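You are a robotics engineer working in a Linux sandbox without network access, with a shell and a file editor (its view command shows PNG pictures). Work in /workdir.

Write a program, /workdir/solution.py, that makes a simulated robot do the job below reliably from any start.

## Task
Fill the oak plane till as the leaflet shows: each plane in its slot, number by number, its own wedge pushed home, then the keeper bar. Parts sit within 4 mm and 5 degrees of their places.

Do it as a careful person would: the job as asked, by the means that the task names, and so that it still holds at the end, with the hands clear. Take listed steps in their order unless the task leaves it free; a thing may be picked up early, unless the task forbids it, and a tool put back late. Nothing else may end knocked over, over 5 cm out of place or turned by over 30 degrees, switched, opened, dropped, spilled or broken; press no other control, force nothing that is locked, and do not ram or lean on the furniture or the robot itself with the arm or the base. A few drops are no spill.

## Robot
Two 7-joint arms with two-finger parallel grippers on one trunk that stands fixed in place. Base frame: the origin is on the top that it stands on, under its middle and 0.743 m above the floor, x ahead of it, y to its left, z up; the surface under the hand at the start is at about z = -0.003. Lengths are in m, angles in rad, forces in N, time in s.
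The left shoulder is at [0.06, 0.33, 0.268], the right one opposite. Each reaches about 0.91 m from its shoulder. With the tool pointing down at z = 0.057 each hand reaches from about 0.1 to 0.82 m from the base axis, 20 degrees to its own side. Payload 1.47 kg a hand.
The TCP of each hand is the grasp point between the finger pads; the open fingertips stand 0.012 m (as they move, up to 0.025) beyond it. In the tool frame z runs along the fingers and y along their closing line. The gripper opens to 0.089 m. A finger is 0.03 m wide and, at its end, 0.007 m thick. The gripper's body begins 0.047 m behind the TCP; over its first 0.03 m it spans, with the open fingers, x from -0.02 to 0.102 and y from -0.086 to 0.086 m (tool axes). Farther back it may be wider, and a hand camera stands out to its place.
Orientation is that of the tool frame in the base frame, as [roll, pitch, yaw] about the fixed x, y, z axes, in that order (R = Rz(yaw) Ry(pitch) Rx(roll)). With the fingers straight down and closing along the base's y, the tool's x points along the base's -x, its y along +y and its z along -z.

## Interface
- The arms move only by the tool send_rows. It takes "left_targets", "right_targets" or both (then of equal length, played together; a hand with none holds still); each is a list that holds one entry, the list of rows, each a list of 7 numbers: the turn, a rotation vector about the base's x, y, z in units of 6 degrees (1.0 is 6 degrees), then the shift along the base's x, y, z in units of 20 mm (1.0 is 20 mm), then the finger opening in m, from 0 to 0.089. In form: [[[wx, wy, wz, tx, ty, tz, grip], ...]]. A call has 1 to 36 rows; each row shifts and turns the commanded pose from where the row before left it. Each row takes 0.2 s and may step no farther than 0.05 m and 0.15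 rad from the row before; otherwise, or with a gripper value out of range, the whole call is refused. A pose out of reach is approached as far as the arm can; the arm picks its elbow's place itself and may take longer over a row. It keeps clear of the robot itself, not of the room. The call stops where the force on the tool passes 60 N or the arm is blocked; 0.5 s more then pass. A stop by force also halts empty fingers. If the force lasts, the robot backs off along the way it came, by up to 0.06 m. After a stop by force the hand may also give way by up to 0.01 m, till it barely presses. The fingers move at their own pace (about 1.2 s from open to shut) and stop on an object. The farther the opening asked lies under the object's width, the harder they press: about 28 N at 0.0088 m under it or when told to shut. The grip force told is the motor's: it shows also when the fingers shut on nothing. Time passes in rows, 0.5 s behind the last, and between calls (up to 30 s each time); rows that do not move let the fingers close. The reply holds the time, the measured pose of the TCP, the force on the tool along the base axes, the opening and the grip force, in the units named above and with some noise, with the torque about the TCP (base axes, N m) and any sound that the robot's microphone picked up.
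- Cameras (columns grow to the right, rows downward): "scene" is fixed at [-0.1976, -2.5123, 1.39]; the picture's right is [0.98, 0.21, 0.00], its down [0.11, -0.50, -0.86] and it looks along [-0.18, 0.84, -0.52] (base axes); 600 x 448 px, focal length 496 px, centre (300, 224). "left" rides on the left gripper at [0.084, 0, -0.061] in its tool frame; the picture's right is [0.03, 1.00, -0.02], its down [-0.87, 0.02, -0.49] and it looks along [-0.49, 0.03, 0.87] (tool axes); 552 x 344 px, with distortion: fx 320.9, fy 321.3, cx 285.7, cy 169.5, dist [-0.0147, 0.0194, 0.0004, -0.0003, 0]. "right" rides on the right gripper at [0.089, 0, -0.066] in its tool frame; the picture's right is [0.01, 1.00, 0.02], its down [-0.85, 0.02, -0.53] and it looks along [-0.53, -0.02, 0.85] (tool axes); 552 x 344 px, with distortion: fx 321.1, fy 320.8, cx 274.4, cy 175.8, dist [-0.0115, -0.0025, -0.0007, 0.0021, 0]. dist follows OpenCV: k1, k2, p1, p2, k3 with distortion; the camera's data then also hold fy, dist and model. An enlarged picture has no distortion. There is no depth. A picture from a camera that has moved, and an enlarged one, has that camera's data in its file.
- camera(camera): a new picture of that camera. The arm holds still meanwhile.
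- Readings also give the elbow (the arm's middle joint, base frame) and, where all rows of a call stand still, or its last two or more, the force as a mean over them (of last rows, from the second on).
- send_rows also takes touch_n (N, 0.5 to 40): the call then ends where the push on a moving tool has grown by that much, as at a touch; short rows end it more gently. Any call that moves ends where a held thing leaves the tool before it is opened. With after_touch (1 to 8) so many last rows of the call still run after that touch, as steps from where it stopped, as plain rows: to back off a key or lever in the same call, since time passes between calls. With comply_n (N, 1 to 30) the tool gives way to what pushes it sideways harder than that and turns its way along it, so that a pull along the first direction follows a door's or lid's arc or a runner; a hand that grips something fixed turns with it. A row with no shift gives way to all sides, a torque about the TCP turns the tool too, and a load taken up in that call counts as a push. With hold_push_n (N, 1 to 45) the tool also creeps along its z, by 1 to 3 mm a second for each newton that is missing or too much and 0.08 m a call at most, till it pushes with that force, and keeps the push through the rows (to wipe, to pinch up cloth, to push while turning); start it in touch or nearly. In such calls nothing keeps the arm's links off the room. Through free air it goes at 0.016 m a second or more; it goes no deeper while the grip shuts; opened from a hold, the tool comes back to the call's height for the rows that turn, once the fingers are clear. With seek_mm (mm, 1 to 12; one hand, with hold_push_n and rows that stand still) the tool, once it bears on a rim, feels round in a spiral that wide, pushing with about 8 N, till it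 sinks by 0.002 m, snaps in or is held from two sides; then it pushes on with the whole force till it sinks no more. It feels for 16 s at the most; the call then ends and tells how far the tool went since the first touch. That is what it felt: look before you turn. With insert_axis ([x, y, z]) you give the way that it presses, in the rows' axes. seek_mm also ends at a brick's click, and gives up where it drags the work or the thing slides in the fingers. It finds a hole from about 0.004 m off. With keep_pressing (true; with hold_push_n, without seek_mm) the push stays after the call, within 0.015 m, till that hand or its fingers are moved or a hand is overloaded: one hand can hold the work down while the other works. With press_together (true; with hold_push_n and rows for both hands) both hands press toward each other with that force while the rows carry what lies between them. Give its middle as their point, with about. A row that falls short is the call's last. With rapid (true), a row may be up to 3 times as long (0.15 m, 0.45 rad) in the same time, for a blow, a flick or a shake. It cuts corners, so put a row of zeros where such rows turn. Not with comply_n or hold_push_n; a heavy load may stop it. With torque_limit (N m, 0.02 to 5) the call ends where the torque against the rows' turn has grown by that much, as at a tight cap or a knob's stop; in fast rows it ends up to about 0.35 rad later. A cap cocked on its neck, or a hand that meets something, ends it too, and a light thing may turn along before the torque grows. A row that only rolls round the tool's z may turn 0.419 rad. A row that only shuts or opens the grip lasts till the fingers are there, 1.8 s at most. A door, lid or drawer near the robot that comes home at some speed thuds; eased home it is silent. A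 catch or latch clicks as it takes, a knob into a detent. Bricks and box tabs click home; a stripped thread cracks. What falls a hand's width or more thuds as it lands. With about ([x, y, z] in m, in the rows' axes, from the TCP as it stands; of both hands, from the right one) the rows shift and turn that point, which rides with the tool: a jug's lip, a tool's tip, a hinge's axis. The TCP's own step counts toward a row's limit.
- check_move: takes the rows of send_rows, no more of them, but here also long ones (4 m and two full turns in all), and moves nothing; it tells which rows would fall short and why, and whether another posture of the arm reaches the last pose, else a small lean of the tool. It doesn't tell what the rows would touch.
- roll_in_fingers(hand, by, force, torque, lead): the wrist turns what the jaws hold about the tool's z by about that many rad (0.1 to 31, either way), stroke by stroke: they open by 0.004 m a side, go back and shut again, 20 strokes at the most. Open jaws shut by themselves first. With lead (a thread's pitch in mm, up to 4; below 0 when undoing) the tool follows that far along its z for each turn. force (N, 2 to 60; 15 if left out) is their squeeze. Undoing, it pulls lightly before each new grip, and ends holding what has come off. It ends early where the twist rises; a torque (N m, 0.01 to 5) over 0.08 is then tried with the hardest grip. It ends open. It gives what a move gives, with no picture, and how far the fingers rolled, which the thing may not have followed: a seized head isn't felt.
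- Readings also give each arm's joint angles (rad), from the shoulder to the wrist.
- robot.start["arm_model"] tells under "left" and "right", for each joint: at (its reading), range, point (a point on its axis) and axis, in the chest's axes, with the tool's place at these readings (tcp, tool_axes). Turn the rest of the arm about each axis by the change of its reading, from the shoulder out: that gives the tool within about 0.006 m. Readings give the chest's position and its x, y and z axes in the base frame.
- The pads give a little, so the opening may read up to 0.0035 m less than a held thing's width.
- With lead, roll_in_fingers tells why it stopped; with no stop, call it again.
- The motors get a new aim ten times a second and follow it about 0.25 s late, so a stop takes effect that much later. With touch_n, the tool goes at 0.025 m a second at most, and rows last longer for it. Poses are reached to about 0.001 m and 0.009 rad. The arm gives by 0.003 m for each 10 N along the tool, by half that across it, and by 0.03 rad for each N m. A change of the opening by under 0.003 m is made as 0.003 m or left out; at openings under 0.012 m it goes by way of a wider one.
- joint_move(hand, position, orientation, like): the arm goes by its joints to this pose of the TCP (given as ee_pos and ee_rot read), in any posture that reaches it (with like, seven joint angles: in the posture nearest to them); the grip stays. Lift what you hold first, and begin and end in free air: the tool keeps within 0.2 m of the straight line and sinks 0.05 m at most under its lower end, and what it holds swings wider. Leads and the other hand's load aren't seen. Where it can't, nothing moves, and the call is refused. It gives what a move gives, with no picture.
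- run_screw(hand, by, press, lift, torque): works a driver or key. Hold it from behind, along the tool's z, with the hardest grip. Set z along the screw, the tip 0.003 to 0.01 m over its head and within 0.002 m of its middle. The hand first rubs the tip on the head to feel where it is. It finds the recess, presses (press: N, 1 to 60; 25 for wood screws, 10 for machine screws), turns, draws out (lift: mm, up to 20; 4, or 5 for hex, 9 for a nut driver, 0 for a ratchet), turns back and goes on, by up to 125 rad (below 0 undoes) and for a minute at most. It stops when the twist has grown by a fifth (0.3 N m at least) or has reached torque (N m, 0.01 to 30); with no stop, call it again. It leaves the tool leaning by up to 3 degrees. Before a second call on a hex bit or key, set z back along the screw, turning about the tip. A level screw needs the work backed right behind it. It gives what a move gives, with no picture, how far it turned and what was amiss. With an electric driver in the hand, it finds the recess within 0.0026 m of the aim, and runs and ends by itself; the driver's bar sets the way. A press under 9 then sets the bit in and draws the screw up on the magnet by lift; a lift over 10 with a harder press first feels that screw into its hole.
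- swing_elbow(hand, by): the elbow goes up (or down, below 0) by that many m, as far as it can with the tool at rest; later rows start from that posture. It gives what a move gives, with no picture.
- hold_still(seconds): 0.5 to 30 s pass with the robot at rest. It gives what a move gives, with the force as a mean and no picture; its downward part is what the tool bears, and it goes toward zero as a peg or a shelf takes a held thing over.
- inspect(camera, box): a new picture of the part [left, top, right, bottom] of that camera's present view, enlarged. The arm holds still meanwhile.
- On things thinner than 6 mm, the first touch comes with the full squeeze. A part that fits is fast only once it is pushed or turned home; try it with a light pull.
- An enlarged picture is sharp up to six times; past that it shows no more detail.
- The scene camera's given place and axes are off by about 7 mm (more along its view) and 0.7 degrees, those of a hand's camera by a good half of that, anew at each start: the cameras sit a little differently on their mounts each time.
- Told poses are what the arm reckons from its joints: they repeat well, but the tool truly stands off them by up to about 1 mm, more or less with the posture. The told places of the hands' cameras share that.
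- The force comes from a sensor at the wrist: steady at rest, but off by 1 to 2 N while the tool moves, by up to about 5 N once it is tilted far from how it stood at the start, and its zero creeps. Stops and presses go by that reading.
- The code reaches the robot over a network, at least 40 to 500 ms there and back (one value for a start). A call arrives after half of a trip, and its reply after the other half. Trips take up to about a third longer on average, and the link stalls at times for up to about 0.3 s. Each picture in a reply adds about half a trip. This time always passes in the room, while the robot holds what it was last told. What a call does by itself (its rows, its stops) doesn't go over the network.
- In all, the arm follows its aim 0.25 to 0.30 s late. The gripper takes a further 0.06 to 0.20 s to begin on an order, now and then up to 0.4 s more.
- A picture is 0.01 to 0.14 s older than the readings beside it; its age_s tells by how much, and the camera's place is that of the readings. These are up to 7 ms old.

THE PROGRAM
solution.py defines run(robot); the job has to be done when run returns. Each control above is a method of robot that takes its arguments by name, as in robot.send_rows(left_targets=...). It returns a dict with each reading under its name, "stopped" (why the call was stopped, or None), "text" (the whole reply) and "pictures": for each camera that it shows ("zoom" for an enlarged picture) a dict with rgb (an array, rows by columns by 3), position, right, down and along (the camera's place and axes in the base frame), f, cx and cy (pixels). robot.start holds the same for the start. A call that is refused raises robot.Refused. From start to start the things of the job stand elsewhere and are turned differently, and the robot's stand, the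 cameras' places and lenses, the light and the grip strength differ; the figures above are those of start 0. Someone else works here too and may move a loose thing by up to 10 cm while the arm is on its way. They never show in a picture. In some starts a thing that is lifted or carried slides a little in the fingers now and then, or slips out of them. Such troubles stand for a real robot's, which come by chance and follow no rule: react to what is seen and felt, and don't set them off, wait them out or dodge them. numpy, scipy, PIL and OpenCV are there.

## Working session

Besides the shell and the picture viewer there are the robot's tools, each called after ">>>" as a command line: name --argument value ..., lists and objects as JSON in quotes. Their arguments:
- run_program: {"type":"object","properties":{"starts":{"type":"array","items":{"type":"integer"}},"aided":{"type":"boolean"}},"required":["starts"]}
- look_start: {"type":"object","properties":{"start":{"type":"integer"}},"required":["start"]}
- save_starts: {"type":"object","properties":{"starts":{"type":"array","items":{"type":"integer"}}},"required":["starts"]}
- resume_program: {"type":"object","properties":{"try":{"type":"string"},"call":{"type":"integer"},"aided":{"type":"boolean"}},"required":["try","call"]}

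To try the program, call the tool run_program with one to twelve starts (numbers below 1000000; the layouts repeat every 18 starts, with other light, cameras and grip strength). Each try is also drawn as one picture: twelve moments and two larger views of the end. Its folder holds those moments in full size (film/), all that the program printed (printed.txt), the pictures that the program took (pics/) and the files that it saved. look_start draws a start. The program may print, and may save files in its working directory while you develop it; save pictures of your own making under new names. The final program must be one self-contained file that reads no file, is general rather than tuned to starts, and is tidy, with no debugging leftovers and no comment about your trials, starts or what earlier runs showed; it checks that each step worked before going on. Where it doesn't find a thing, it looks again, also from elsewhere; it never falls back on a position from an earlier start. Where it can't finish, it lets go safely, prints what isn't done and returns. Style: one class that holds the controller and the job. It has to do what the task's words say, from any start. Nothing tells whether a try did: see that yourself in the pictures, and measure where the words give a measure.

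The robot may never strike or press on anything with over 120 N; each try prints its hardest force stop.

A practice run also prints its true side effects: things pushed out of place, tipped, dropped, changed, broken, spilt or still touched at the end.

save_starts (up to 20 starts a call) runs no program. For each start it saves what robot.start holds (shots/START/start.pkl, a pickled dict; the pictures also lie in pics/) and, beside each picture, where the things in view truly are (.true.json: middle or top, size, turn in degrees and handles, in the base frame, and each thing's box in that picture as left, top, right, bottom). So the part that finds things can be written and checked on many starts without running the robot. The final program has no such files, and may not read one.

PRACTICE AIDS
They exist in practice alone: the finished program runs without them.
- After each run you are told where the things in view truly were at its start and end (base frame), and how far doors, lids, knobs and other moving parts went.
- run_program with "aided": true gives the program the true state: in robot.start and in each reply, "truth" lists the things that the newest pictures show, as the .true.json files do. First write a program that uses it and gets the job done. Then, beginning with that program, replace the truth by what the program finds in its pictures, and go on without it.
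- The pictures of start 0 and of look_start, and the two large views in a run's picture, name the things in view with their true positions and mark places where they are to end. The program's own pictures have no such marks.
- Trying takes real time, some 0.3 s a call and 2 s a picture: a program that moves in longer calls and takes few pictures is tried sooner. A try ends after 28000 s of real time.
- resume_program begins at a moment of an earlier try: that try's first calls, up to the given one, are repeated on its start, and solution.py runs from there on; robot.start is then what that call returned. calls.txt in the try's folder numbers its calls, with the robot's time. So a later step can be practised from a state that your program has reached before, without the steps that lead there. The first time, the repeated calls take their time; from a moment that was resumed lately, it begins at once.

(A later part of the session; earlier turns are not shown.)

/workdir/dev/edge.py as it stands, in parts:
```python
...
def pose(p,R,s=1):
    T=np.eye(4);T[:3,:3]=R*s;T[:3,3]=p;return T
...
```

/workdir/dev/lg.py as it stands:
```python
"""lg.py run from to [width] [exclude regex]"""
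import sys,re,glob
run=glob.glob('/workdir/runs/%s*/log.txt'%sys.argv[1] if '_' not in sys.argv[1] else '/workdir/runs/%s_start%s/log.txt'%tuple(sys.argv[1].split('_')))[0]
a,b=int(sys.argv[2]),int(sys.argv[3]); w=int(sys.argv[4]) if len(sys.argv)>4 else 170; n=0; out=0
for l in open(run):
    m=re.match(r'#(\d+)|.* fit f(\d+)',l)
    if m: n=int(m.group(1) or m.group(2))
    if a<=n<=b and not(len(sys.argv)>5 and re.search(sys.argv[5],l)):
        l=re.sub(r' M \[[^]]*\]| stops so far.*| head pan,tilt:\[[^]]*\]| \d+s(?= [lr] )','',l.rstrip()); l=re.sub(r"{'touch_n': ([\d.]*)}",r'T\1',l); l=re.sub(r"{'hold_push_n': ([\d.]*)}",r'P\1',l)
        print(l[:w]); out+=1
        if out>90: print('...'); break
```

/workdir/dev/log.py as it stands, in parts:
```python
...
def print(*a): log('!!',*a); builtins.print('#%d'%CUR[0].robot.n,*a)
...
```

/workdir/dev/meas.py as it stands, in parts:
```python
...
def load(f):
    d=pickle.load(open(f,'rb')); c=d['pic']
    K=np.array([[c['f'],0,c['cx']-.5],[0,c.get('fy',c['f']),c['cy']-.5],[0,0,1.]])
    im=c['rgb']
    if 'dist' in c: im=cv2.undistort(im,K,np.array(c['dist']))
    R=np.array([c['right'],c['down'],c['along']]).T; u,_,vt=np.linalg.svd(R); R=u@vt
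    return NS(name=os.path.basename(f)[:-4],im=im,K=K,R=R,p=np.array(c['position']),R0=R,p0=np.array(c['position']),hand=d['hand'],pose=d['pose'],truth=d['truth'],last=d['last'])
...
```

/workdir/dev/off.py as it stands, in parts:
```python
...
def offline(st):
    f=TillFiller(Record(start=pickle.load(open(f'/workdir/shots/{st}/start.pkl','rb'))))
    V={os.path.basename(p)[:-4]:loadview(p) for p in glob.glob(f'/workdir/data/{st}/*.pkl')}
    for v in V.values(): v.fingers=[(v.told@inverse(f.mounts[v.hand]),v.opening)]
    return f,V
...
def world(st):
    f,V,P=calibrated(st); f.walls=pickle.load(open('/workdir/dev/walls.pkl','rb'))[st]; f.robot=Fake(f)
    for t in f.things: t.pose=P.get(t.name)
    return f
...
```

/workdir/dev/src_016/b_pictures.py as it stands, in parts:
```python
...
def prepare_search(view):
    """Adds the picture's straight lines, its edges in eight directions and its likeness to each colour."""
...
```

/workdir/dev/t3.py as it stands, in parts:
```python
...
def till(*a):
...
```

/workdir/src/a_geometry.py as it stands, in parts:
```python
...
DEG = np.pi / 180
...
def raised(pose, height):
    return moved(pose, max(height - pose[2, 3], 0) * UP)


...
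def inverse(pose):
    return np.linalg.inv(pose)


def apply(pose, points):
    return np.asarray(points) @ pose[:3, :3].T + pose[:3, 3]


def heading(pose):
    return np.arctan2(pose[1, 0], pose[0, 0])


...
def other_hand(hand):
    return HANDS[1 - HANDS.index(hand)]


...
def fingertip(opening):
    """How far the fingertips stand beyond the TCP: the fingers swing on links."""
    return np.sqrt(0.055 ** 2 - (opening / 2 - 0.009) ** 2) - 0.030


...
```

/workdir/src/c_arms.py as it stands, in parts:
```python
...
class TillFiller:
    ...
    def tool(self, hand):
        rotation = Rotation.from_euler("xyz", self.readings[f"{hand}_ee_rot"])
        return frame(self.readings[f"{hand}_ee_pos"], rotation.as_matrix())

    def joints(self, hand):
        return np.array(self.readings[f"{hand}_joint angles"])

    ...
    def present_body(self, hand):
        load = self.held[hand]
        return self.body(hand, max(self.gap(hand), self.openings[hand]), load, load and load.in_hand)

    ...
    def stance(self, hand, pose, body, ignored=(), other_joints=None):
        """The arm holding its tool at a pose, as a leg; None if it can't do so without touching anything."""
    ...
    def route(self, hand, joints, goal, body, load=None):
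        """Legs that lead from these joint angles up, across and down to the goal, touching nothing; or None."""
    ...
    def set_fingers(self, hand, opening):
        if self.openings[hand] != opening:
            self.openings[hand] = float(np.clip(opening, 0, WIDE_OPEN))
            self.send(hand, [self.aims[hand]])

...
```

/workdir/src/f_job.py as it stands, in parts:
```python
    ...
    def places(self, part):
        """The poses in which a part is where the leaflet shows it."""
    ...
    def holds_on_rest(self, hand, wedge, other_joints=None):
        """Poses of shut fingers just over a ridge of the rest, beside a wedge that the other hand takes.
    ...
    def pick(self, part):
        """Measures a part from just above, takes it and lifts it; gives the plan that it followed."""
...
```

```bash
cd /workdir; sed -n 300,600p src/f*.py; cat dev/t23.py dev/off.py dev/build.py dev/resume.py dev/log.py
```

```text
            grasp = pose @ other.pose
            if self.go(giver, pose @ inverse(part.in_hand)) and self.go(taker, moved(grasp, 0.08 * way_out(grasp))):
                self.measure_in_hand(giver, [self.shoot(hand, self.outline_of(part)) for hand in HANDS])
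                self.close_on(taker, part, other)
                self.let_go(giver)
                self.park(giver)
                return taker, other
        raise RuntimeError(f"the hands can't meet to turn the {part.name}")

    def free_spots(self, hand, part):
        """Upright poses of a part on bare mat, with room around it, those handiest for this arm first."""
        handy = (np.array([0.42, self.arms[hand].point[0, 1]]) + self.middle_of(part)[:2]) / 2
        grid = sorted(itertools.product(np.arange(0.18, 0.66, 0.04), np.arange(-0.6, 0.7, 0.04)),
                      key=lambda spot: norm(spot - handy))
        around = np.array(list(itertools.product(np.linspace(-0.5, 0.5, 9), (-0.5, 0, 0.5), (0,))))
        around = around * (part.shape.size + 0.07)
        yaws = sorted(np.arange(-180, 180, 30) * DEG, key=lambda yaw: abs(wrap(yaw - heading(self.pose_of(part)))))
        for spot, yaw in itertools.product(grid, yaws):
            pose = level([*spot, self.top], yaw)
            points = apply(pose, around)
            if self.room(as_spheres(points + 0.02 * UP), [part]).min() > 0.02 and self.bare(points):
                yield pose @ frame(part.shape.middle * [-1, -1, 0])

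    def set_down(self, hand):
        """Puts the held part on the mat, where it can be taken anew with a good grip."""
        part = self.held[hand]
        self.park(other_hand(hand))
        body, grip = self.body(hand, min(self.gap(hand) + 8 * MM, WIDE_OPEN)), inverse(part.in_hand)
        wanted = [good for good in self.grips(part)
                  if good.final and not good.cost and (self.places(part)[0] @ good.pose)[2, 2] < -0.96]
        face = min(self.rests(part, FALLEN), key=lambda rest: (rest @ grip)[2, 2])
        for upright in self.free_spots(hand, part):
            pose = moved(upright, -self.top * UP) @ face
            if (self.stance(hand, pose @ grip, body, [part])
                    and any(self.stance(hand, upright @ good.pose, body, [part]) for good in wanted)
                    and self.go(hand, moved(pose @ grip, 0.045 * UP))):
                self.glide(hand, moved(pose @ grip, -0.01 * UP), 0.004, touch_n=6)
                self.let_go(hand)
                part.pose = pose
                return
        raise RuntimeError(f"there is no place to set the {part.name} down")

    def fetch(self, part):
        """Brings a part over its place with a grip that can put it in; gives the hand that holds it."""
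        for _ in range(3):
            plan = self.pick(part)
            hand, grip = plan.hand, plan.grip
            while grip.roll:
                hand, grip = self.hand_over(hand, grip)
            target = self.reachable_place(hand, part, grip)
            over = target and self.hovering(part, target.place) @ inverse(part.in_hand)
            if target and any(self.go(hand, moved(over, extra * UP)) for extra in (0, -0.009, 0.013)):
                return hand
            self.set_down(hand)
        raise RuntimeError(f"no grip on the {part.name} leads to its place")

    # ------------------------------------------------------------ putting in

    def watch(self, hand, part):
        """Aims a free hand's camera at a part's place from that hand's side."""
        distance, aside, tilt = VIEWS[part.kind]
        point = apply(self.places(part)[0], part.shape.middle) - self.way_in(part) / 2
        side = np.sign(self.arms[hand].point[0, 1])
        self.aim_camera(hand, point, distance, heading(self.till.pose) / DEG - side * (90 + aside), tilt)

    def shoot_place(self, hand, part):
        points = apply(self.places(part)[0], part.shape.points)
        if self.held[hand] is None:
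            points = np.vstack([points, points - self.way_in(part) + HOVER * UP])
        return self.shoot(hand, points, 0.02)

    def measure_place(self, part, views):
        """Measures the till anew, for a wedge also its plane, and ties the views to what was measured."""
        holder = self.planes[part.index] if part.kind == "wedge" else self.till
        self.measure(self.till, views, (2, 2, 0.2, 0, 0, 0.5))
        if holder is not self.till:
            self.measure(holder, views, (1, 0.4, 0.1, 0, 0, 0.2))
        for view in views:
            self.register(view, holder)

    def sight(self, hand, part):
        """Measures a held part against its place with both cameras, and gives that place."""
        views = [self.shoot_place(side, part) for side in HANDS]
        self.measure_place(part, views)
        self.measure_in_hand(hand, views)
        return self.place_like(part, self.pose_of(part))

    def seat(self, hand, part):
        """Lowers a plane or the keeper into its place; where it catches, tries a little to the side."""
        way = self.way_in(part)
        for along, across in ((0, 0), (0, 0), (2.5, 0), (-2.5, 0), (0, 2), (0, -2)):
            goal = self.sight(hand, part) @ frame([along * MM, across * MM, 0]) @ inverse(part.in_hand)
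            self.glide(hand, moved(goal, -way), touch_n=8)
            self.glide(hand, moved(goal, 0.2 * way), 0.004, touch_n=8)
            if self.short_of(part) > 4 * MM:
                self.sight(hand, part)
            if self.short_of(part) < 4 * MM:
                return
            self.move(hand, moved(goal, -1.3 * way))
        raise RuntimeError(f"the {part.name} won't go into its place")

    def enter(self, hand, wedge):
        """Feels a wedge's tip into the mortise: once in, it slides on or holds against a light pull.

        Gives the tool's pose at which the wedge will be home.
        """
        def line_up(across, off_bed):
            place = self.sight(hand, wedge) @ frame([0, across * MM, 0])
            home = place @ inverse(wedge.in_hand)
            goal = moved(home, off_bed * MM * place[:3, 2] - self.way_in(wedge))
            self.send(hand, [*between(self.aims[hand], goal, 0.012)[1:], goal, goal, goal])
            return home, goal, place[:3, 0]

        line_up(0, 4.5)
        for offsets in ((0, 4.5), (1.3, 4.5), (-1.3, 4.5), (0, 7.5), (0, 1.5), (2.6, 4.5), (-2.6, 4.5)):
            home, outside, axis = line_up(*offsets)
            unloaded = self.force(hand)
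            if not self.glide(hand, moved(outside, 0.3 * (home - outside)[:3, 3]), 0.0015, touch_n=6):
                with suppress(RuntimeError):
                    self.sight(hand, wedge)
                    if self.is_in(wedge, (HOME_DEPTH - 5) * self.unit):
                        return home
            for back in (moved(self.aims[hand], -0.004 * axis), moved(outside, 0.003 * UP)):
                stuck = self.send(hand, [*between(self.aims[hand], back, 0.004)[1:], back, back, back], touch_n=12)
                if stuck or (self.force(hand) - unloaded) @ axis > 1:
                    return home
        raise RuntimeError(f"the {wedge.name} won't enter its mortise")

    def push(self, hand, wedge, home, limit):
        """Pushes a wedge down its bed in stages, until it stands firm at the tool's pose home or at a limit (N).

        The arm bends aside under the load, which would cant and jam the wedge. Each stage steers it
        back against the bed, with a side force of at most a quarter of the load.
        """
        axis, *sides = self.places(wedge)[0][:3, :3].T
        command, bend, sliding = self.aims[hand], np.zeros(3), 0.0
        for _ in range(20):
            away = (self.tool(hand) - home)[:3, 3]
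            short, load = -away @ axis, max(-self.force(hand) @ axis, 0)
            sliding = load if short > 3 * MM else sliding
            if short < -4 * MM or load > np.clip(sliding + 8, 18, limit):
                break
            least, most = (GIVE * (sides @ self.force(hand) + share * load) for share in (-0.25, 0.25))
            bend += np.clip((0, -MM) - sides @ away, least, most) @ sides
            step = np.clip(min(short - 4 * MM, (limit - load) * 3 * GIVE), 2 * MM, 15 * MM)
            self.aims[hand], command = command, moved(home, ((command - home)[:3, 3] @ axis + step) * axis + bend)
            if self.glide(hand, command, 0.002, touch_n=min(limit + 5 - load, 40)):
                command = moved(self.tool(hand), -self.force(hand) * GIVE)
                break
        self.aims[hand] = command
        self.glide(hand, self.tool(hand), 0.004)

    def press(self, hand, wedge):
        """Presses a tight wedge home with the shut fingers on its head; tells whether the hand got at it."""
        place = self.places(wedge)[0]
        axis, head = place[:3, 0], np.array([0, 0, HEAD_RADIUS * self.unit])
        self.set_fingers(hand, 0)
        for lean, yaw in itertools.product((10, 0, 20), (np.pi, 0)):
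            rotation = place[:3, :3] @ turn([0, -BED_ANGLE - lean * DEG, 0]) @ pointing(yaw)
            touching, home = (frame(apply(pose, head) - rotation[:, 2] * (fingertip(0) + head[2]), rotation)
                              for pose in (wedge.pose, place))
            if self.stance(hand, home, self.body(hand, 0), [wedge]) and self.go(hand, moved(touching, -0.012 * axis)):
                self.glide(hand, moved(touching, 0.004 * axis), 0.002, touch_n=4)
                self.push(hand, wedge, home, 46)
                self.glide(hand, moved(self.aims[hand], 0.015 * (UP - axis)))
                return True
        return False

    def inspect_place(self, hand, part):
        """Takes a part's pose from a picture of its place if it is there or on its way in, else forgets it."""
        view = self.shoot_place(hand, part)
        self.measure_place(part, [view])
        place, way = self.places(part)[0], self.way_in(part)
        shares = np.arange(0, 0.95, 0.07) if part.kind == "wedge" else (0, 0.35, 0.7)
        spread = (2, 0.3, 0.7, 0, 0.7, 0.2) if part.kind == "wedge" else (1.5, 0.4, 3, 0.3, 2, 0.2)
        found = max((self.fit(part, moved(place, -share * way), [view], spread, place @ frame(part.shape.middle))
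                     for share in shares), key=lambda found: found.share)
        if found.share > SEEN[part.kind]:
            part.pose = found.pose
        else:
            self.forget(part)

    def put_in(self, part):
        """Fetches a part and puts it into its place while the other hand watches."""
        hand = self.fetch(part)
        self.watch(other_hand(hand), part)
        if part.kind == "wedge":
            self.push(hand, part, self.enter(hand, part), 36)
        else:
            self.seat(hand, part)
        self.let_go(hand)
        self.inspect_place(other_hand(hand), part)

    def install(self, part, attempt):
        """Brings a part into its place, and sees that it sits there."""
        entered = (HOME_DEPTH if part.kind == "wedge" else 2.5) * self.unit
        if part.pose is None:
            self.find_again(part, attempt)
        if not self.is_in(part, entered):
            self.put_in(part)
        for hand in HANDS if part.kind == "wedge" else ():
            if part.pose is not None and self.is_in(part, entered) and self.short_of(part) > 1.5 * MM:
                self.park(other_hand(hand))
                if self.press(hand, part):
                    self.watch(hand, part)
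                    self.inspect_place(hand, part)
        if part.pose is None or not self.is_in(part):
            self.forget(part)
            raise RuntimeError(f"the {part.name} doesn't sit in its place")
        if part.kind == "plane":
            part.pose = self.places(part)[0]
        part.done = True

    # ------------------------------------------------------------ the job

    def empty_hands(self):
        for hand in HANDS:
            if self.held[hand]:
                self.set_down(hand)
            elif not self.openings[hand]:
                self.let_go(hand)

    def persist(self, step):
        """Tries a step until it works, each time with empty hands."""
        for attempt in range(ATTEMPTS):
            try:
                self.empty_hands()
                if attempt > 2:
                    self.stand_clear(attempt)
                step(attempt)
                return True
            except (RuntimeError, self.robot.Refused) as trouble:
                print(f"Trouble: {trouble}.")
        return False

    def missing(self):
        return [part for part in self.parts if not part.done]

    def install_next(self, attempt):
        if self.till.near is not None:
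            self.find_till_again(attempt)
        for part in self.missing()[:1]:
            self.install(part, attempt)
            if not self.missing():
                self.check_till()

    def stand_clear(self, attempt):
        for hand in HANDS[::(-1) ** attempt]:
            self.park(hand)

    def lower_and_let_go(self):
        """The last resort for a part that finds no place: lowers it until it is borne."""
        for hand in filter(self.held.get, HANDS):
            with suppress(RuntimeError, self.robot.Refused):
                self.glide(hand, moved(self.aims[hand], -CEILING * UP), touch_n=6)
                self.let_go(hand)

    def run(self):
        going = self.persist(self.survey)
        for _ in range(2 * len(self.parts)):
            going = going and self.missing() and self.persist(self.install_next)
        if not self.persist(self.stand_clear):
            self.lower_and_let_go()
            self.persist(self.stand_clear)
        names = [part.name for part in self.missing()]
        print("Not in place: " + ", ".join(names) + "." if names else "The till is filled.")


def run(robot):
    TillFiller(robot).run()
from off import *
def one(st):
  out=[]; V=offline(st)[1]; views=[prepare_search(V[n]) for n in('r0','r1','r2','r3','l0','l1')]
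  for idx in (7,8,9):
    f=world(st); f.mat_views=views
    f.measure=lambda *a:None; f.shoot=lambda *a:None
    for p in f.parts[:idx]: p.pose=f.places(p)[0]; p.done=True
    part=f.parts[idx]; f.robot.width=part.shape.size[1]; part.tight=True; t=time.time()
    if part.pose[2,3]-f.top<.004: continue
    f.lift=lambda h,*a:None
    try: plan=f.pick(part)
    except RuntimeError as e: out.append('NOPLAN %s'%part.near[:2]); continue
    o=other_hand(plan.hand); f.robot.width=0; f.set_fingers(o,0); r='NOROUTE'
    for k,(over,outside) in enumerate(itertools.islice(f.holds_on_rest(o,part),12)):
        if f.go(o,outside): r='%d %s %s'%(k,(apply(inverse(part.pose)@over,[0,0,fingertip(0)])[:2]*1e3).round(),over[:2,2].round(1)); break
    out.append('%s%s %s %.0fs'%(plan.hand[0],plan.grip.what[1::2],r,time.time()-t))
  return '%d '%st+' | '.join(out)
print(*pmap(one,eval(sys.argv[1])),sep='\n')
import sys,glob,os,pickle,time,json
os.environ['OMP_NUM_THREADS']='1';os.environ['OPENBLAS_NUM_THREADS']='1'
exec(''.join(open(f).read() for f in sorted(glob.glob('/workdir/src/*.py'))))
cv2.setNumThreads(1)
np.set_printoptions(precision=2,suppress=True,linewidth=200)
def loadview(f):
    d=pickle.load(open(f,'rb')); c=d['pic']
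    focal=np.array([c['f'],c.get('fy',c['f'])],np.float32);centre=np.array([c['cx'],c['cy']],np.float32)-.5
    K=np.array([[focal[0],0,centre[0]],[0,focal[1],centre[1]],[0,0,1.]]); im=c['rgb'].astype(np.float32)
    if 'dist' in c:
        m=cv2.initUndistortRectifyMap(K,np.array(c['dist']),None,K,im.shape[1::-1],cv2.CV_32FC1); im=cv2.remap(im,*m,cv2.INTER_CUBIC,borderMode=cv2.BORDER_REPLICATE).clip(0,255)
    told=frame(c['position'],Rotation.from_matrix(np.array([c['right'],c['down'],c['along']]).T).as_matrix())
    return Record(name=os.path.basename(f)[:-4],image=cv2.GaussianBlur(im,(0,0),.7),focal=focal,centre=centre,told=told,hand=d['hand'],tool=frame(*d['pose']),truth=d['truth'],opening=d['last'][d['hand']+'_gripper_width'],last=d['last'])
def draw(placed,name=None,cols=3,sc=1):
    ims={}
    for v,m,T,occ in placed:
        if id(v) not in ims: ims[id(v)]=cv2.resize((255*(v.image[...,::-1]/255.)**.75).astype(np.uint8)[:344],None,fx=sc,fy=sc,interpolation=cv2.INTER_CUBIC)
        for a,b in (project(v,apply(T,visible_edges(v,m,T,occ)))+.5)*sc-.5: cv2.line(ims[id(v)],tuple((a*16).astype(int)),tuple(((a+b)*8).astype(int)),(255,255,0),1,cv2.LINE_AA,4)
    L=[i[::-1,::-1] for i in ims.values()]
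    if name: save(L,name,cols)
    return L
def save(L,name,cols=3):
    L=L+[L[0]*0]*(-len(L)%cols)
    cv2.imwrite(name,np.vstack([np.hstack(L[i:i+cols]) for i in range(0,len(L),cols)]))
def truth(T):
    s=(T['oak plane till']['size'][0]+T['oak plane till']['size'][1]+T['keeper bar']['size'][0]+T['red plane']['size'][0])/.9832
    z0=np.mean([T[n]['centre'][2]-.034*s for n in T if n.endswith('plane') and n.split()[0] in COLOURS]+[T['oak plane till']['centre'][2]-.056*s,T['oak plane till']['foot_top_z'][0],T['oak plane till']['foot_top_z'][1]-.112*s,T['keeper bar']['centre'][2]-.007*s]*3)
    P={}
    for n,o in T.items():
        if 'yaw' not in o: continue
        c=np.array(o['centre']);a=o['yaw']*DEG
        if n=='oak plane till': P['till']=level([*c[:2],z0],a+np.pi/2)
        elif n=='leaflet': P[n]=level([*c[:2],z0],a+np.pi/2)@frame([-.0965,0,0])
        elif n.endswith('plane'): P[n]=level([*c[:2],z0],a+np.pi)
        elif n.endswith('wedge'): P[n]=level([*c[:2],c[2]-.0112*s],a+np.pi)@frame([-.0485*s,0,0])
        else: P[n]=level([*c[:2],z0],a)
    P['oak till']=P['till'];P['paper leaflet']=P.get('leaflet');P['oak keeper']=P['keeper bar']
    return s,z0,P
def offline(st):
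    f=TillFiller(Record(start=pickle.load(open(f'/workdir/shots/{st}/start.pkl','rb'))))
    V={os.path.basename(p)[:-4]:loadview(p) for p in glob.glob(f'/workdir/data/{st}/*.pkl')}
    for v in V.values(): v.fingers=[(v.told@inverse(f.mounts[v.hand]),v.opening)]
    return f,V
def pmap(fn,items):
    import multiprocessing as mp
    with mp.get_context('fork').Pool(2) as p: return p.map(fn,items,1)
def calibrated(st):
    f,V=offline(st); c=pickle.load(open('/workdir/dev/cal18.pkl','rb'))[st]; s,z0,P=truth(V['r4'].truth)
    f.camera_errors=c['errors']; f.set_scale(s); f.top=z0
    return f,V,P
class Fake:
    Refused=ValueError
    def __init__(s,f): s.f=f; s.start=f.robot.start; s.rep=dict(s.start); s.width=0
    def put(s,h,T,q,w=None):
        s.rep=dict(s.rep); s.rep.update({h+'_ee_pos':T[:3,3],h+'_ee_rot':Rotation.from_matrix(T[:3,:3]).as_euler('xyz'),h+'_joint angles':q,'stopped':None})
        if w is not None: s.rep[h+'_gripper_width']=w or s.width
        return s.rep
    def joint_move(s,hand,position,orientation,like): return s.put(hand,frame(position,Rotation.from_euler('xyz',orientation).as_matrix()),np.array(like))
    def send_rows(s,**k):
        h='left' if 'left_targets' in k else 'right'; T=s.f.tool(h); q=s.f.joints(h)
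        for row in k[h+'_targets'][0]:
            assert norm(row[:3])*6*DEG<=.15 and norm(row[3:6])<=2.5,row
            T=frame(T[:3,3]+np.array(row[3:6])*.02,turn(np.array(row[:3])*6*DEG)@T[:3,:3]); q=s.f.track(h,q,[T])[0]
        return s.put(h,T,q,row[6])
def world(st):
    f,V,P=calibrated(st); f.walls=pickle.load(open('/workdir/dev/walls.pkl','rb'))[st]; f.robot=Fake(f)
    for t in f.things: t.pose=P.get(t.name)
    return f
def unpack_views(d):
    out=[]
    for p in d['views']:
        p=dict(p); im=cv2.imdecode(p.pop('jpg'),1).astype(np.float32); out.append(Record(image=im,**p))
        if 'fingers' not in p: out[-1].fingers=[(p['tool'],p['opening'])]
    return out
def restore(path):
    d=pickle.load(open(path,'rb')); S=d['state']
    f=TillFiller(Record(start=pickle.load(open('/workdir/shots/0/start.pkl','rb'))))
    f.camera_errors=dict(S['errors']); f.set_scale(S['scale']); f.top=S['top']; f.walls=S['walls']; f.mounts=S['mounts']; f.readings=S['readings']
    by={t.name:t for t in f.things}
    for n,t in by.items(): t.pose=S['poses'].get(n); t.in_hand=S['in_hand'].get(n); t.done=S['done'].get(n)
    f.held={h:n and by[n] for h,n in S['held'].items()}
    return f,unpack_views(d),d,by
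import glob,sys
s=''.join(open(f).read() for f in sorted(glob.glob('/workdir/src/*.py')))
for f in sys.argv[1:]: s+='\n\n'+open(f'/workdir/dev/{f}.py').read()
open('/workdir/solution.py','w').write(s); compile(s,'solution.py','exec'); print(len(s.splitlines()),'lines')
def run(robot):
    import glob
    cfg=open('/workdir/dev/resume.txt').read().split(); folder='/workdir/runs/'+cfg[0]; n=int(cfg[1])
    first=folder+'/start.pkl'
    if not glob.glob(first): first='/workdir/shots/%s/start.pkl'%folder.split('start')[1]
    now=robot.start; spy=Record(start=pickle.load(open(first,'rb')),Refused=robot.Refused); f=Logged(spy); f.robot.r=robot; f.robot.n=n
    S=pickle.load(open(folder+'/s%04d.pkl'%n,'rb'))['state']
    f.camera_errors=dict(S['errors']); f.set_scale(S['scale']); f.top=S['top']; f.walls=S['walls']; f.readings=S['readings']; f.openings=S['openings']; f.aims=S['aims']; f.robot.truth=S['truth']
    for t in f.things: t.pose=S['poses'].get(t.name); t.done=S['done'].get(t.name); t.near=S['near'].get(t.name)
    for p in sorted(glob.glob(folder+'/o*.pkl'))[:1]:
        for v in pickle.load(open(p,'rb'))['views'][:7]:
            v=dict(v); f.mat_views.append(prepare_search(Record(image=cv2.imdecode(v.pop('jpg'),1).astype(np.float32),**v)))
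    try:
        for k in range(int(cfg[2])):
            if not f.missing() or not f.persist(f.install_next): break
    except Exception: log(traceback.format_exc()); raise
    builtins.print('missing',[p.name for p in f.missing()][:1],'calls',f.robot.n)
import pickle,time,sys,traceback
np.set_printoptions(precision=1,suppress=True,linewidth=220)
import builtins,re
LOG=open('log.txt','w',buffering=1)
def log(*a): LOG.write(re.sub(r'\[ ','[',re.sub(r' +',' ',' '.join(map(str,a)))).replace(', ',',')+'\n')
def print(*a): log('!!',*a); builtins.print('#%d'%CUR[0].robot.n,*a)
CUR=[None]
NAMES={'oak plane till':'oak till','leaflet':'paper leaflet','keeper bar':'oak keeper'}
def extra(rep): return [f'{q}:{v}' for q,v in rep.items() if not re.match('left_|right_|chest|stopped|text|clock|pictures|truth|(left|right) joints allow',q)]
def stop(rep): return 'STOP '+re.sub(r'stopped in |\(\w+ hand\)|; the commanded pose.*','',rep['stopped']).replace('the force on the tool changed by as much as was asked','touch')[:200] if rep['stopped'] else ''
def where(k=2):
    f=sys._getframe(2); n=[]
    while f and len(n)<k:
        if f.f_code.co_name not in('send','glide','follow','move','travel','run','<module>','call','<lambda>','<listcomp>','<genexpr>') and f.f_code.co_name not in n: n.append(f.f_code.co_name)
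        f=f.f_back
    return '<'.join(n)
def six(T): return np.r_[T[:3,3]*1e3,Rotation.from_matrix(T[:3,:3]).as_euler('xyz',degrees=True)]
class Spy:
    def __init__(s,r): s.r=r; s.start=r.start; s.Refused=r.Refused; s.n=0; s.truth={}; s.note(r.start)
    def note(s,rep):
        for o in rep.get('truth',[]):
            name=NAMES.get(o['name'],o['name']); p=s.truth.get(name)
            if p and 'centre' in p and 'centre' in o and (np.abs(np.subtract(p['centre'],o['centre'])).max()>.0015 or p.get('tilt')!=o.get('tilt')): log('  TRUE' if any(t and t.name==name for t in s.f.held.values()) else '  MOVED',name,o['centre'],o.get('yaw'),o.get('tilt'),o['foot_top_z'],'by',np.subtract(o['centre'],p['centre'])*1e3)
            s.truth[name]=dict(o,n=s.n)
    def __getattr__(s,k):
        def call(**a):
            try: rep=getattr(s.r,k)(**a)
            except s.Refused as e: s.n+=1; log('#%d'%s.n,k,'REFUSED',e); raise
            s.n+=1
            if k=='send_rows':
                h='left' if 'left_targets' in a else 'right'
                log('#%d %.0fs'%(s.n,rep['clock']),h[0],where(),len(a[h+'_targets'][0]),{q:round(float(v)) for q,v in a.items() if 'targets' not in q and 'axis' not in q} or '',np.array(rep[h+'_ee_pos'])*1e3,np.degrees(rep[h+'_ee_rot']),'F',rep[h+'_contact_force'],'M',rep[h+'_wrist_torque'],'g %.1f %.0f'%(rep[h+'_gripper_width']*1e3,rep[h+'_grip_force']),stop(rep),*extra(rep))
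            elif k=='joint_move': log('#%d %.0fs'%(s.n,rep['clock']),a['hand'][0],'swing',where(),np.array(rep[a['hand']+'_ee_pos'])*1e3,'dq %.2f'%abs(np.subtract(rep[a['hand']+'_joint angles'],a['like'])).max(),'F',rep[a['hand']+'_contact_force'],'g %.1f'%(rep[a['hand']+'_gripper_width']*1e3),stop(rep),*extra(rep))
            elif k not in('camera','inspect'): log('#%d'%s.n,k,rep['stopped'])
            s.note(rep); return rep
        return call
class Logged(TillFiller):
    def __init__(s,robot): super().__init__(Spy(robot)); s.robot.f=s; CUR[0]=s; s.fits=[]
    def shoot(s,*a,**k):
        v=super().shoot(*a,**k); v.n=s.robot.n; s.fits=[]; return v
    def state(s):
        return dict(errors=s.camera_errors,scale=s.scale,top=s.top,walls=s.walls,poses={t.name:t.pose for t in s.things},in_hand={t.name:t.in_hand for t in s.things},done={t.name:t.done for t in s.things},near={t.name:t.near for t in s.things},
                    held={h:t and t.name for h,t in s.held.items()},mounts=s.mounts,readings={k:v for k,v in s.readings.items() if k not in('pictures','text','truth')},truth=dict(s.robot.truth),openings=dict(s.openings),tried={t.name:list(t.tried) for t in s.things},aims=dict(s.aims))
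    def keep(s,name,views,state=None,**k):
        pack=[dict({q:x for q,x in vars(v).items() if q in('focal','centre','told','hand','fingers','n')},jpg=cv2.imencode('.jpg',v.image.round().astype(np.uint8),[cv2.IMWRITE_JPEG_QUALITY,97,cv2.IMWRITE_JPEG_SAMPLING_FACTOR,cv2.IMWRITE_JPEG_SAMPLING_FACTOR_444])[1]) for v in views]
        pickle.dump(dict(views=pack,state=state or s.state(),**k),open(name+'.pkl','wb'))
    def error(s,thing,pose):
        o=s.robot.truth.get(thing.name)
        if not o or pose is None: return ''
        return 'ERR%s %s %.1f'%('' if o['n']==s.robot.n else '(old)',(apply(pose,thing.shape.middle)-o['centre'])@level([0,0,0],heading(pose))[:3,:3]*1e3,(heading(pose)/DEG-o.get('yaw',0)-90*(thing.kind in('till','leaflet'))-180*(thing.kind in('plane','wedge'))+(90 if thing.kind=='keeper' else 180))%(180 if thing.kind=='keeper' else 360)-(90 if thing.kind=='keeper' else 180))
    def fit(s,thing,guess,views,spread,pivot=None,*a,**k):
        r=super().fit(thing,guess,views,spread,pivot,*a,**k); s.fits.append((r,thing,guess,views,spread,pivot,a,k)); return r
    def show(s,tag,state,pose=None):
        if not s.fits: return
        r,thing,guess,views,spread,pivot,a,k=max([f for f in s.fits if f[1] is s.fits[-1][1]],key=lambda f:f[0].share+(pose is not None and np.allclose(f[0].pose,pose,atol=2e-4)))
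        name='f%04d_%s'%(views[-1].n,thing.name.replace(' ','_'))
        log('   fit',name,tag,'share %.2f of %.0f'%(r.share,r.amount),'change',six(inverse(guess@frame(thing.shape.middle))@r.pose@frame(thing.shape.middle)),s.error(thing,r.pose))
        s.keep(name,views,state,thing=thing.name,guess=guess,spread=spread,pivot=pivot,result=r.pose,args=(a,k),tag=tag,truth=dict(s.robot.truth)); s.fits=[]
    def measure(s,*a,**k):
        st=s.state(); s.fits=[]
        try: return super().measure(*a,**k)
        finally: s.show(where(1),st)
    def register(s,view,thing):
        T=view.told; super().register(view,thing); M=thing.pose@frame(thing.shape.middle); log('    reg',view.hand[0],six(inverse(M)@view.told@inverse(T)@M),'%.2f of %.0f'%(s.fits[-1][0].share,s.fits[-1][0].amount)); s.fits=[]
    def measure_in_hand(s,hand,views):
        st=s.state(); part=s.held[hand]; s.fits=[]
        try: return super().measure_in_hand(hand,views)
        finally: s.show('in_hand',st,s.pose_of(part))
    def inspect_place(s,hand,part):
        super().inspect_place(hand,part); s.show('seat',s.state())
        if part.pose is not None: log('   off place',six(inverse(s.place_like(part,part.pose)@frame(part.shape.middle))@part.pose@frame(part.shape.middle)))
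    def best_find(s,thing,views,*a,**k):
        r=super().best_find(thing,views,*a,**k)
        log('   find',thing.name,' '.join('%.2f'%c.score for c in s.last_candidates),r and '-> %.2f (%.2f of %.0f; %.2f) %s %s'%(r.score,r.share,r.amount,r.tint,six(r.pose@np.diag([1/norm(r.pose[:3,0])]*3+[1])),s.error(thing,r.pose)))
        return r
    def candidates(s,*a,**k):
        s.last_candidates=super().candidates(*a,**k); return s.last_candidates
    def find_parts(s,parts,views,*a,**k):
        s.keep('v%04d_%s'%(s.robot.n,parts[0].name.replace(' ','_') if parts else ''),views,parts=[p.name for p in parts],args=(a,k)); return super().find_parts(parts,views,*a,**k)
    def calibrate_on_till(s,a,b):
        s.keep('c%04d'%s.robot.n,a+b); r=super().calibrate_on_till(a,b)
        log('   calibrated %.2f scale %.4f top %.1f'%(r,s.scale,s.top*1e3),*[six(e) for e in s.camera_errors.values()],s.error(s.till,s.till.pose),'walls',[round((s.till.pose[:3,3]@w[:3]-w[3])*1e3) for w in s.walls]); return r
    def overview(s,*a):
        v=super().overview(*a); s.keep('o%04d'%s.robot.n,v+s.first_views); return v
    def install(s,part,*a):
        log('==',part.name,*a,'#%d'%s.robot.n); s.keep('s%04d'%s.robot.n,[]); return super().install(part,*a)
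    def plan_pick(s,*a):
        r=super().plan_pick(*a); log('   grip',*((r.hand,r.grip.what,'open %.0f cost %.1f'%((r.grip.opening-r.grip.width)*1e3,r.cost)) if r else ['NONE'])); return r
    def find_fallen(s,part,views):
        s.keep('v%04d_fallen_%s'%(s.robot.n,part.name.replace(' ','_')),views,parts=[part.name]); t=time.time(); super().find_fallen(part,views); o=s.robot.truth.get(part.name,{})
        log('   fallen %.0fs'%(time.time()-t),part.pose is not None and six(part.pose@frame(part.shape.middle)),'true',o.get('centre'),o.get('yaw'),o.get('tilt'),o.get('foot_top_z'))
def run(robot):
    pickle.dump(robot.start,open('start.pkl','wb')); f=Logged(robot)
    try: f.run()
    except Exception: log(traceback.format_exc()); raise
    builtins.print('calls',f.robot.n,'clock %.0f'%f.readings['clock'])
```

```bash
cd /workdir/dev; cat > t24.py <<'EOF'
from off import *
st,idx=int(sys.argv[1]),int(sys.argv[2])
V=offline(st)[1]; views=[prepare_search(V[n]) for n in('r0','r1','r2','r3','l0','l1')]
f=world(st); f.mat_views=views
f.measure=lambda *a:None; f.shoot=lambda *a:None
for p in f.parts[:idx]: p.pose=f.places(p)[0]; p.done=True
part=f.parts[idx]; f.robot.width=part.shape.size[1]; part.tight=True
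f.lift=lambda h,*a:None
print('part',part.pose[:3,3],heading(part.pose)/DEG,'till',f.till.pose[:3,3])
plan=f.pick(part); print(plan.hand,plan.grip.what,f.joints(plan.hand))
o=other_hand(plan.hand); f.robot.width=0; f.set_fingers(o,0)
body=f.present_body(o); j=f.joints(o); print('holder at',f.tool(o)[:3,3],j)
for k,(over,outside) in enumerate(itertools.islice(f.holds_on_rest(o,part),40)):
    there=f.stance(o,outside,body)
    print(k,(apply(inverse(part.pose)@over,[0,0,fingertip(0)])[:2]*1e3).round(),over[:3,2].round(2),there.joints,'apart %.3f'%there.apart, [ (lambda s:s and round(s.apart,3))(f.stance(o,raised(outside,h),body)) for h in (.1,.2,.3,.48)], f.route(o,j,outside,body) is not None)
EOF
python3 t24.py 13 9
```

```text
part [ 0.25 -0.31  0.  ] 6.9999999999999964 till [ 0.34 -0.01 -0.01]
right (22, -30, 13, 3, 0) [ 0.12 -0.   -0.    2.67 -0.    1.   -0.  ]
holder at [0.27 0.43 0.48] [-0.44 -0.65  0.    1.86 -0.    1.93  0.95]
0 [16. 63.] [ 0.38 -0.28 -0.88] [ 1.33  0.33  0.    2.11 -0.8   0.43 -0.94] apart 0.008 [np.float64(0.008), None, None, None] False
1 [16. 63.] [ 0.38 -0.28 -0.88] [ 1.33  0.33  0.    2.11 -0.8   0.43  2.2 ] apart 0.008 [np.float64(0.008), None, None, None] False
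```

```bash
cd /workdir; cat dev/ed.py; grep -n "other_joints\|giving.joints" src/*.py; python3 - <<'EOF'
import pickle
s=pickle.load(open('/workdir/shots/0/start.pkl','rb'))
print(s['arm_model']['left']['range'])
EOF
python3 dev/lg.py 026 0 1000 200 | head -40
```

```text
def sub(p,*pairs):
    p='/workdir/'+p; s=open(p).read()
    for a,b in zip(pairs[::2],pairs[1::2]):
        assert s.count(a)==1,(p,a[:70],s.count(a)); s=s.replace(a,b)
    open(p,'w').write(s)
def cut(p,a,b,new):
    p='/workdir/'+p; s=open(p).read(); assert s.count(a)==1,(a,s.count(a)); i=s.index(a); j=s.index(b,i) if b else len(s); open(p,'w').write(s[:i]+new+s[j:])
A,B,C,D,E,F=('src/%s.py'%n for n in('a_geometry','b_pictures','c_arms','d_seeing','e_finding','f_job'))
src/c_arms.py:124:    def own_room(self, hand, poses, places, body, other_joints):
src/c_arms.py:129:        other_pose, other_places, _ = self.chain(other, self.joints(other) if other_joints is None else other_joints)
src/c_arms.py:135:    def leg(self, hand, angles, body, ignored, curve=None, other_joints=None):
src/c_arms.py:142:        apart = self.own_room(hand, poses, places, body, other_joints)
src/c_arms.py:152:    def stance(self, hand, pose, body, ignored=(), other_joints=None):
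src/c_arms.py:158:        leg = self.leg(hand, joints[None], body, ignored, other_joints=other_joints)
src/f_job.py:205:    def holds_on_rest(self, hand, wedge, other_joints=None):
src/f_job.py:221:                if all(self.stance(hand, stop, body, other_joints=other_joints) for stop in stops):
src/f_job.py:290:                if other.roll == roll and self.stance(taker, pose @ other.pose, body, [part], giving.joints):
[[-3.05433, 3.05433], [-2.02458, 2.05949], [-3.05433, 3.05433], [-0.05236, 3.15905], [-3.05433, 3.05433], [-1.65806, 3.10669], [-3.05433, 3.05433]]
== brown wedge 0 #301
#302 l swing swing_to<go [270.3 428.4 480.1] dq 0.00 F [0.1,0.3,0.4] g 88.3
#303 r swing swing_to<go [270.6 -494.4 480.2] dq 0.00 F [0.1,-0.1,0.1] g 20.9
 grip right (4,-10,13,3,0) open 14 cost 1.0
#304 r set_fingers<pick 1 [270.5 -494.4 480.1] [-179.9 0. -80.1] F [0.5,-0.1,-0.3] g 28.8 0
#305 r swing swing_to<pick [254.4 -307.6 299.3] dq 0.01 F [0.2,-0.3,0.1] g 28.8
#306 r pick<fetch 7 [254.1 -308. 137.9] [179.9 10.2 6.8] F [0.3,-0.3,0.2] g 28.8 0
 fit f0307_brown_wedge pick share 0.78 of 27 change [-0. 0.1 -0.1 0. 0. -0. ] ERR [0.4 0.6 -0.6] -0.3
#308 r close_on<pick 9 [254.6 -307.8 78.4] [179.9 10.1 6.8] F [0.7,-0.1,0.2] g 28.8 0
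#309 r close_on<pick 4 T6 [255.1 -308. 39.1] [179.9 10.1 6.8] F [0.2,-0.4,0.2] g 28.8 0
#310 r set_fingers<close_on 1 [255. -308.1 38.9] [179.9 10.1 6.3] F [0.2,-0.4,0.2] g 15.1 28
#311 r lift<pick 5 [254.7 -307.8 48.6] [179.9 10.2 6.3] F [0.4,-0.4,-1.9] g 15.1 28
 TRUE brown wedge [0.3,-0.303,0.024] -173.0 0 [0.011,0.036] by [0. 0. 10.]
 MOVED wedge rest [0.297,-0.303,0.01] -84.0 0 [0.003,0.017] by [-1. 0. 10.]
#312 r lift<pick 4 [255.1 -308. 38.6] [179.9 10. 6.8] F [0.1,-0.2,-1.7] g 15.1 28
 TRUE brown wedge [0.301,-0.302,0.014] -173.0 0 [0.002,0.027] by [1. 1. -10.]
 MOVED wedge rest [0.298,-0.303,0.0] -83.0 0 [-0.007,0.008] by [1. 0. -10.]
#313 l set_fingers<hold_rest_down 1 [270.3 428.4 479.9] [179.7 0.1 80.2] F [0.3,0.4,0.1] g 0.0 22
#314 r set_fingers<let_go 1 [255.3 -308. 38.6] [179.9 9.9 6.8] F [0.2,-0.3,0.4] g 22.3 0
#315 r let_go<lift 5 [255.2 -308.1 99. ] [179.9 9.8 6.8] F [0.4,-0.4,-0.3] g 22.3 0
!! Trouble: the brown wedge sticks in its rest.
#316 l set_fingers<let_go 1 [270.2 428.4 479.8] [179.7 0.1 80.2] F [0.2,0.4,0.3] g 7.9 0
#317 l let_go<empty_hands 5 [270.4 428.4 539.9] [180. 0. 80.2] F [-0.3,0.0,0.2] g 7.9 0
== brown wedge 1 #317
#318 l swing swing_to<go [270.5 428.6 479.9] dq 0.00 F [-0.1,0.3,0.9] g 7.9
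#319 r go<park 3 [255.1 -308.1 119.4] [179.9 9.8 6.8] F [0.4,-0.2,-0.2] g 22.3 0
#320 r swing swing_to<go [269.7 -495.2 480.5] dq 0.00 F [0.3,-0.2,0.8] g 22.3
 grip right (4,-20,13,3,0) open 14 cost 2.5
#321 r set_fingers<pick 1 [270.2 -495. 480.1] [179.8 0.2 -79.8] F [0.4,-0.2,-0.2] g 29.3 0
#322 r swing swing_to<pick [257.1 -307.7 299.7] dq 0.00 F [0.6,-0.4,-0.1] g 29.3
#323 r pick<fetch 7 [257.1 -307.6 138.8] [-179.9 20. 7.3] F [0.4,-0.2,-0.1] g 29.3 0
 fit f0324_brown_wedge pick share 0.81 of 25 change [-0.4 -0.2 -0.1 -0. 0. -0.1] ERR [-0.7 -0.5 -1. ] 0.1
#325 r close_on<pick 9 [257.1 -307.5 79.3] [-179.9 20. 7.3] F [0.5,-0.7,0.3] g 29.3 0
#326 r close_on<pick 4 T6 [257.1 -307.7 38.9] [-179.9 19.6 6.8] F [0.6,-0.5,-0.3] g 29.3 0
#327 r set_fingers<close_on 1 [257. -307.7 38.8] [-179.9 19.6 6.8] F [0.2,-0.5,0.2] g 15.1 28
#328 r lift<pick 5 [256.9 -307.8 49. ] [-179.9 19.7 6.8] F [0.7,-0.6,-1.7] g 15.1 28
 TRUE brown wedge [0.3,-0.302,0.024] -173.0 0 [0.012,0.037] by [-1. 0. 10.]
 MOVED wedge rest [0.298,-0.303,0.011] -83.0 0 [0.003,0.018] by [0. 0. 11.]
#329 r lift<pick 4 [257.1 -307.9 38.8] [-179.9 19.7 6.8] F [0.1,-0.4,-1.9] g 15.1 27
 TRUE brown wedge [0.301,-0.302,0.014] -173.0 0 [0.002,0.027] by [1. 0. -10.]
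```

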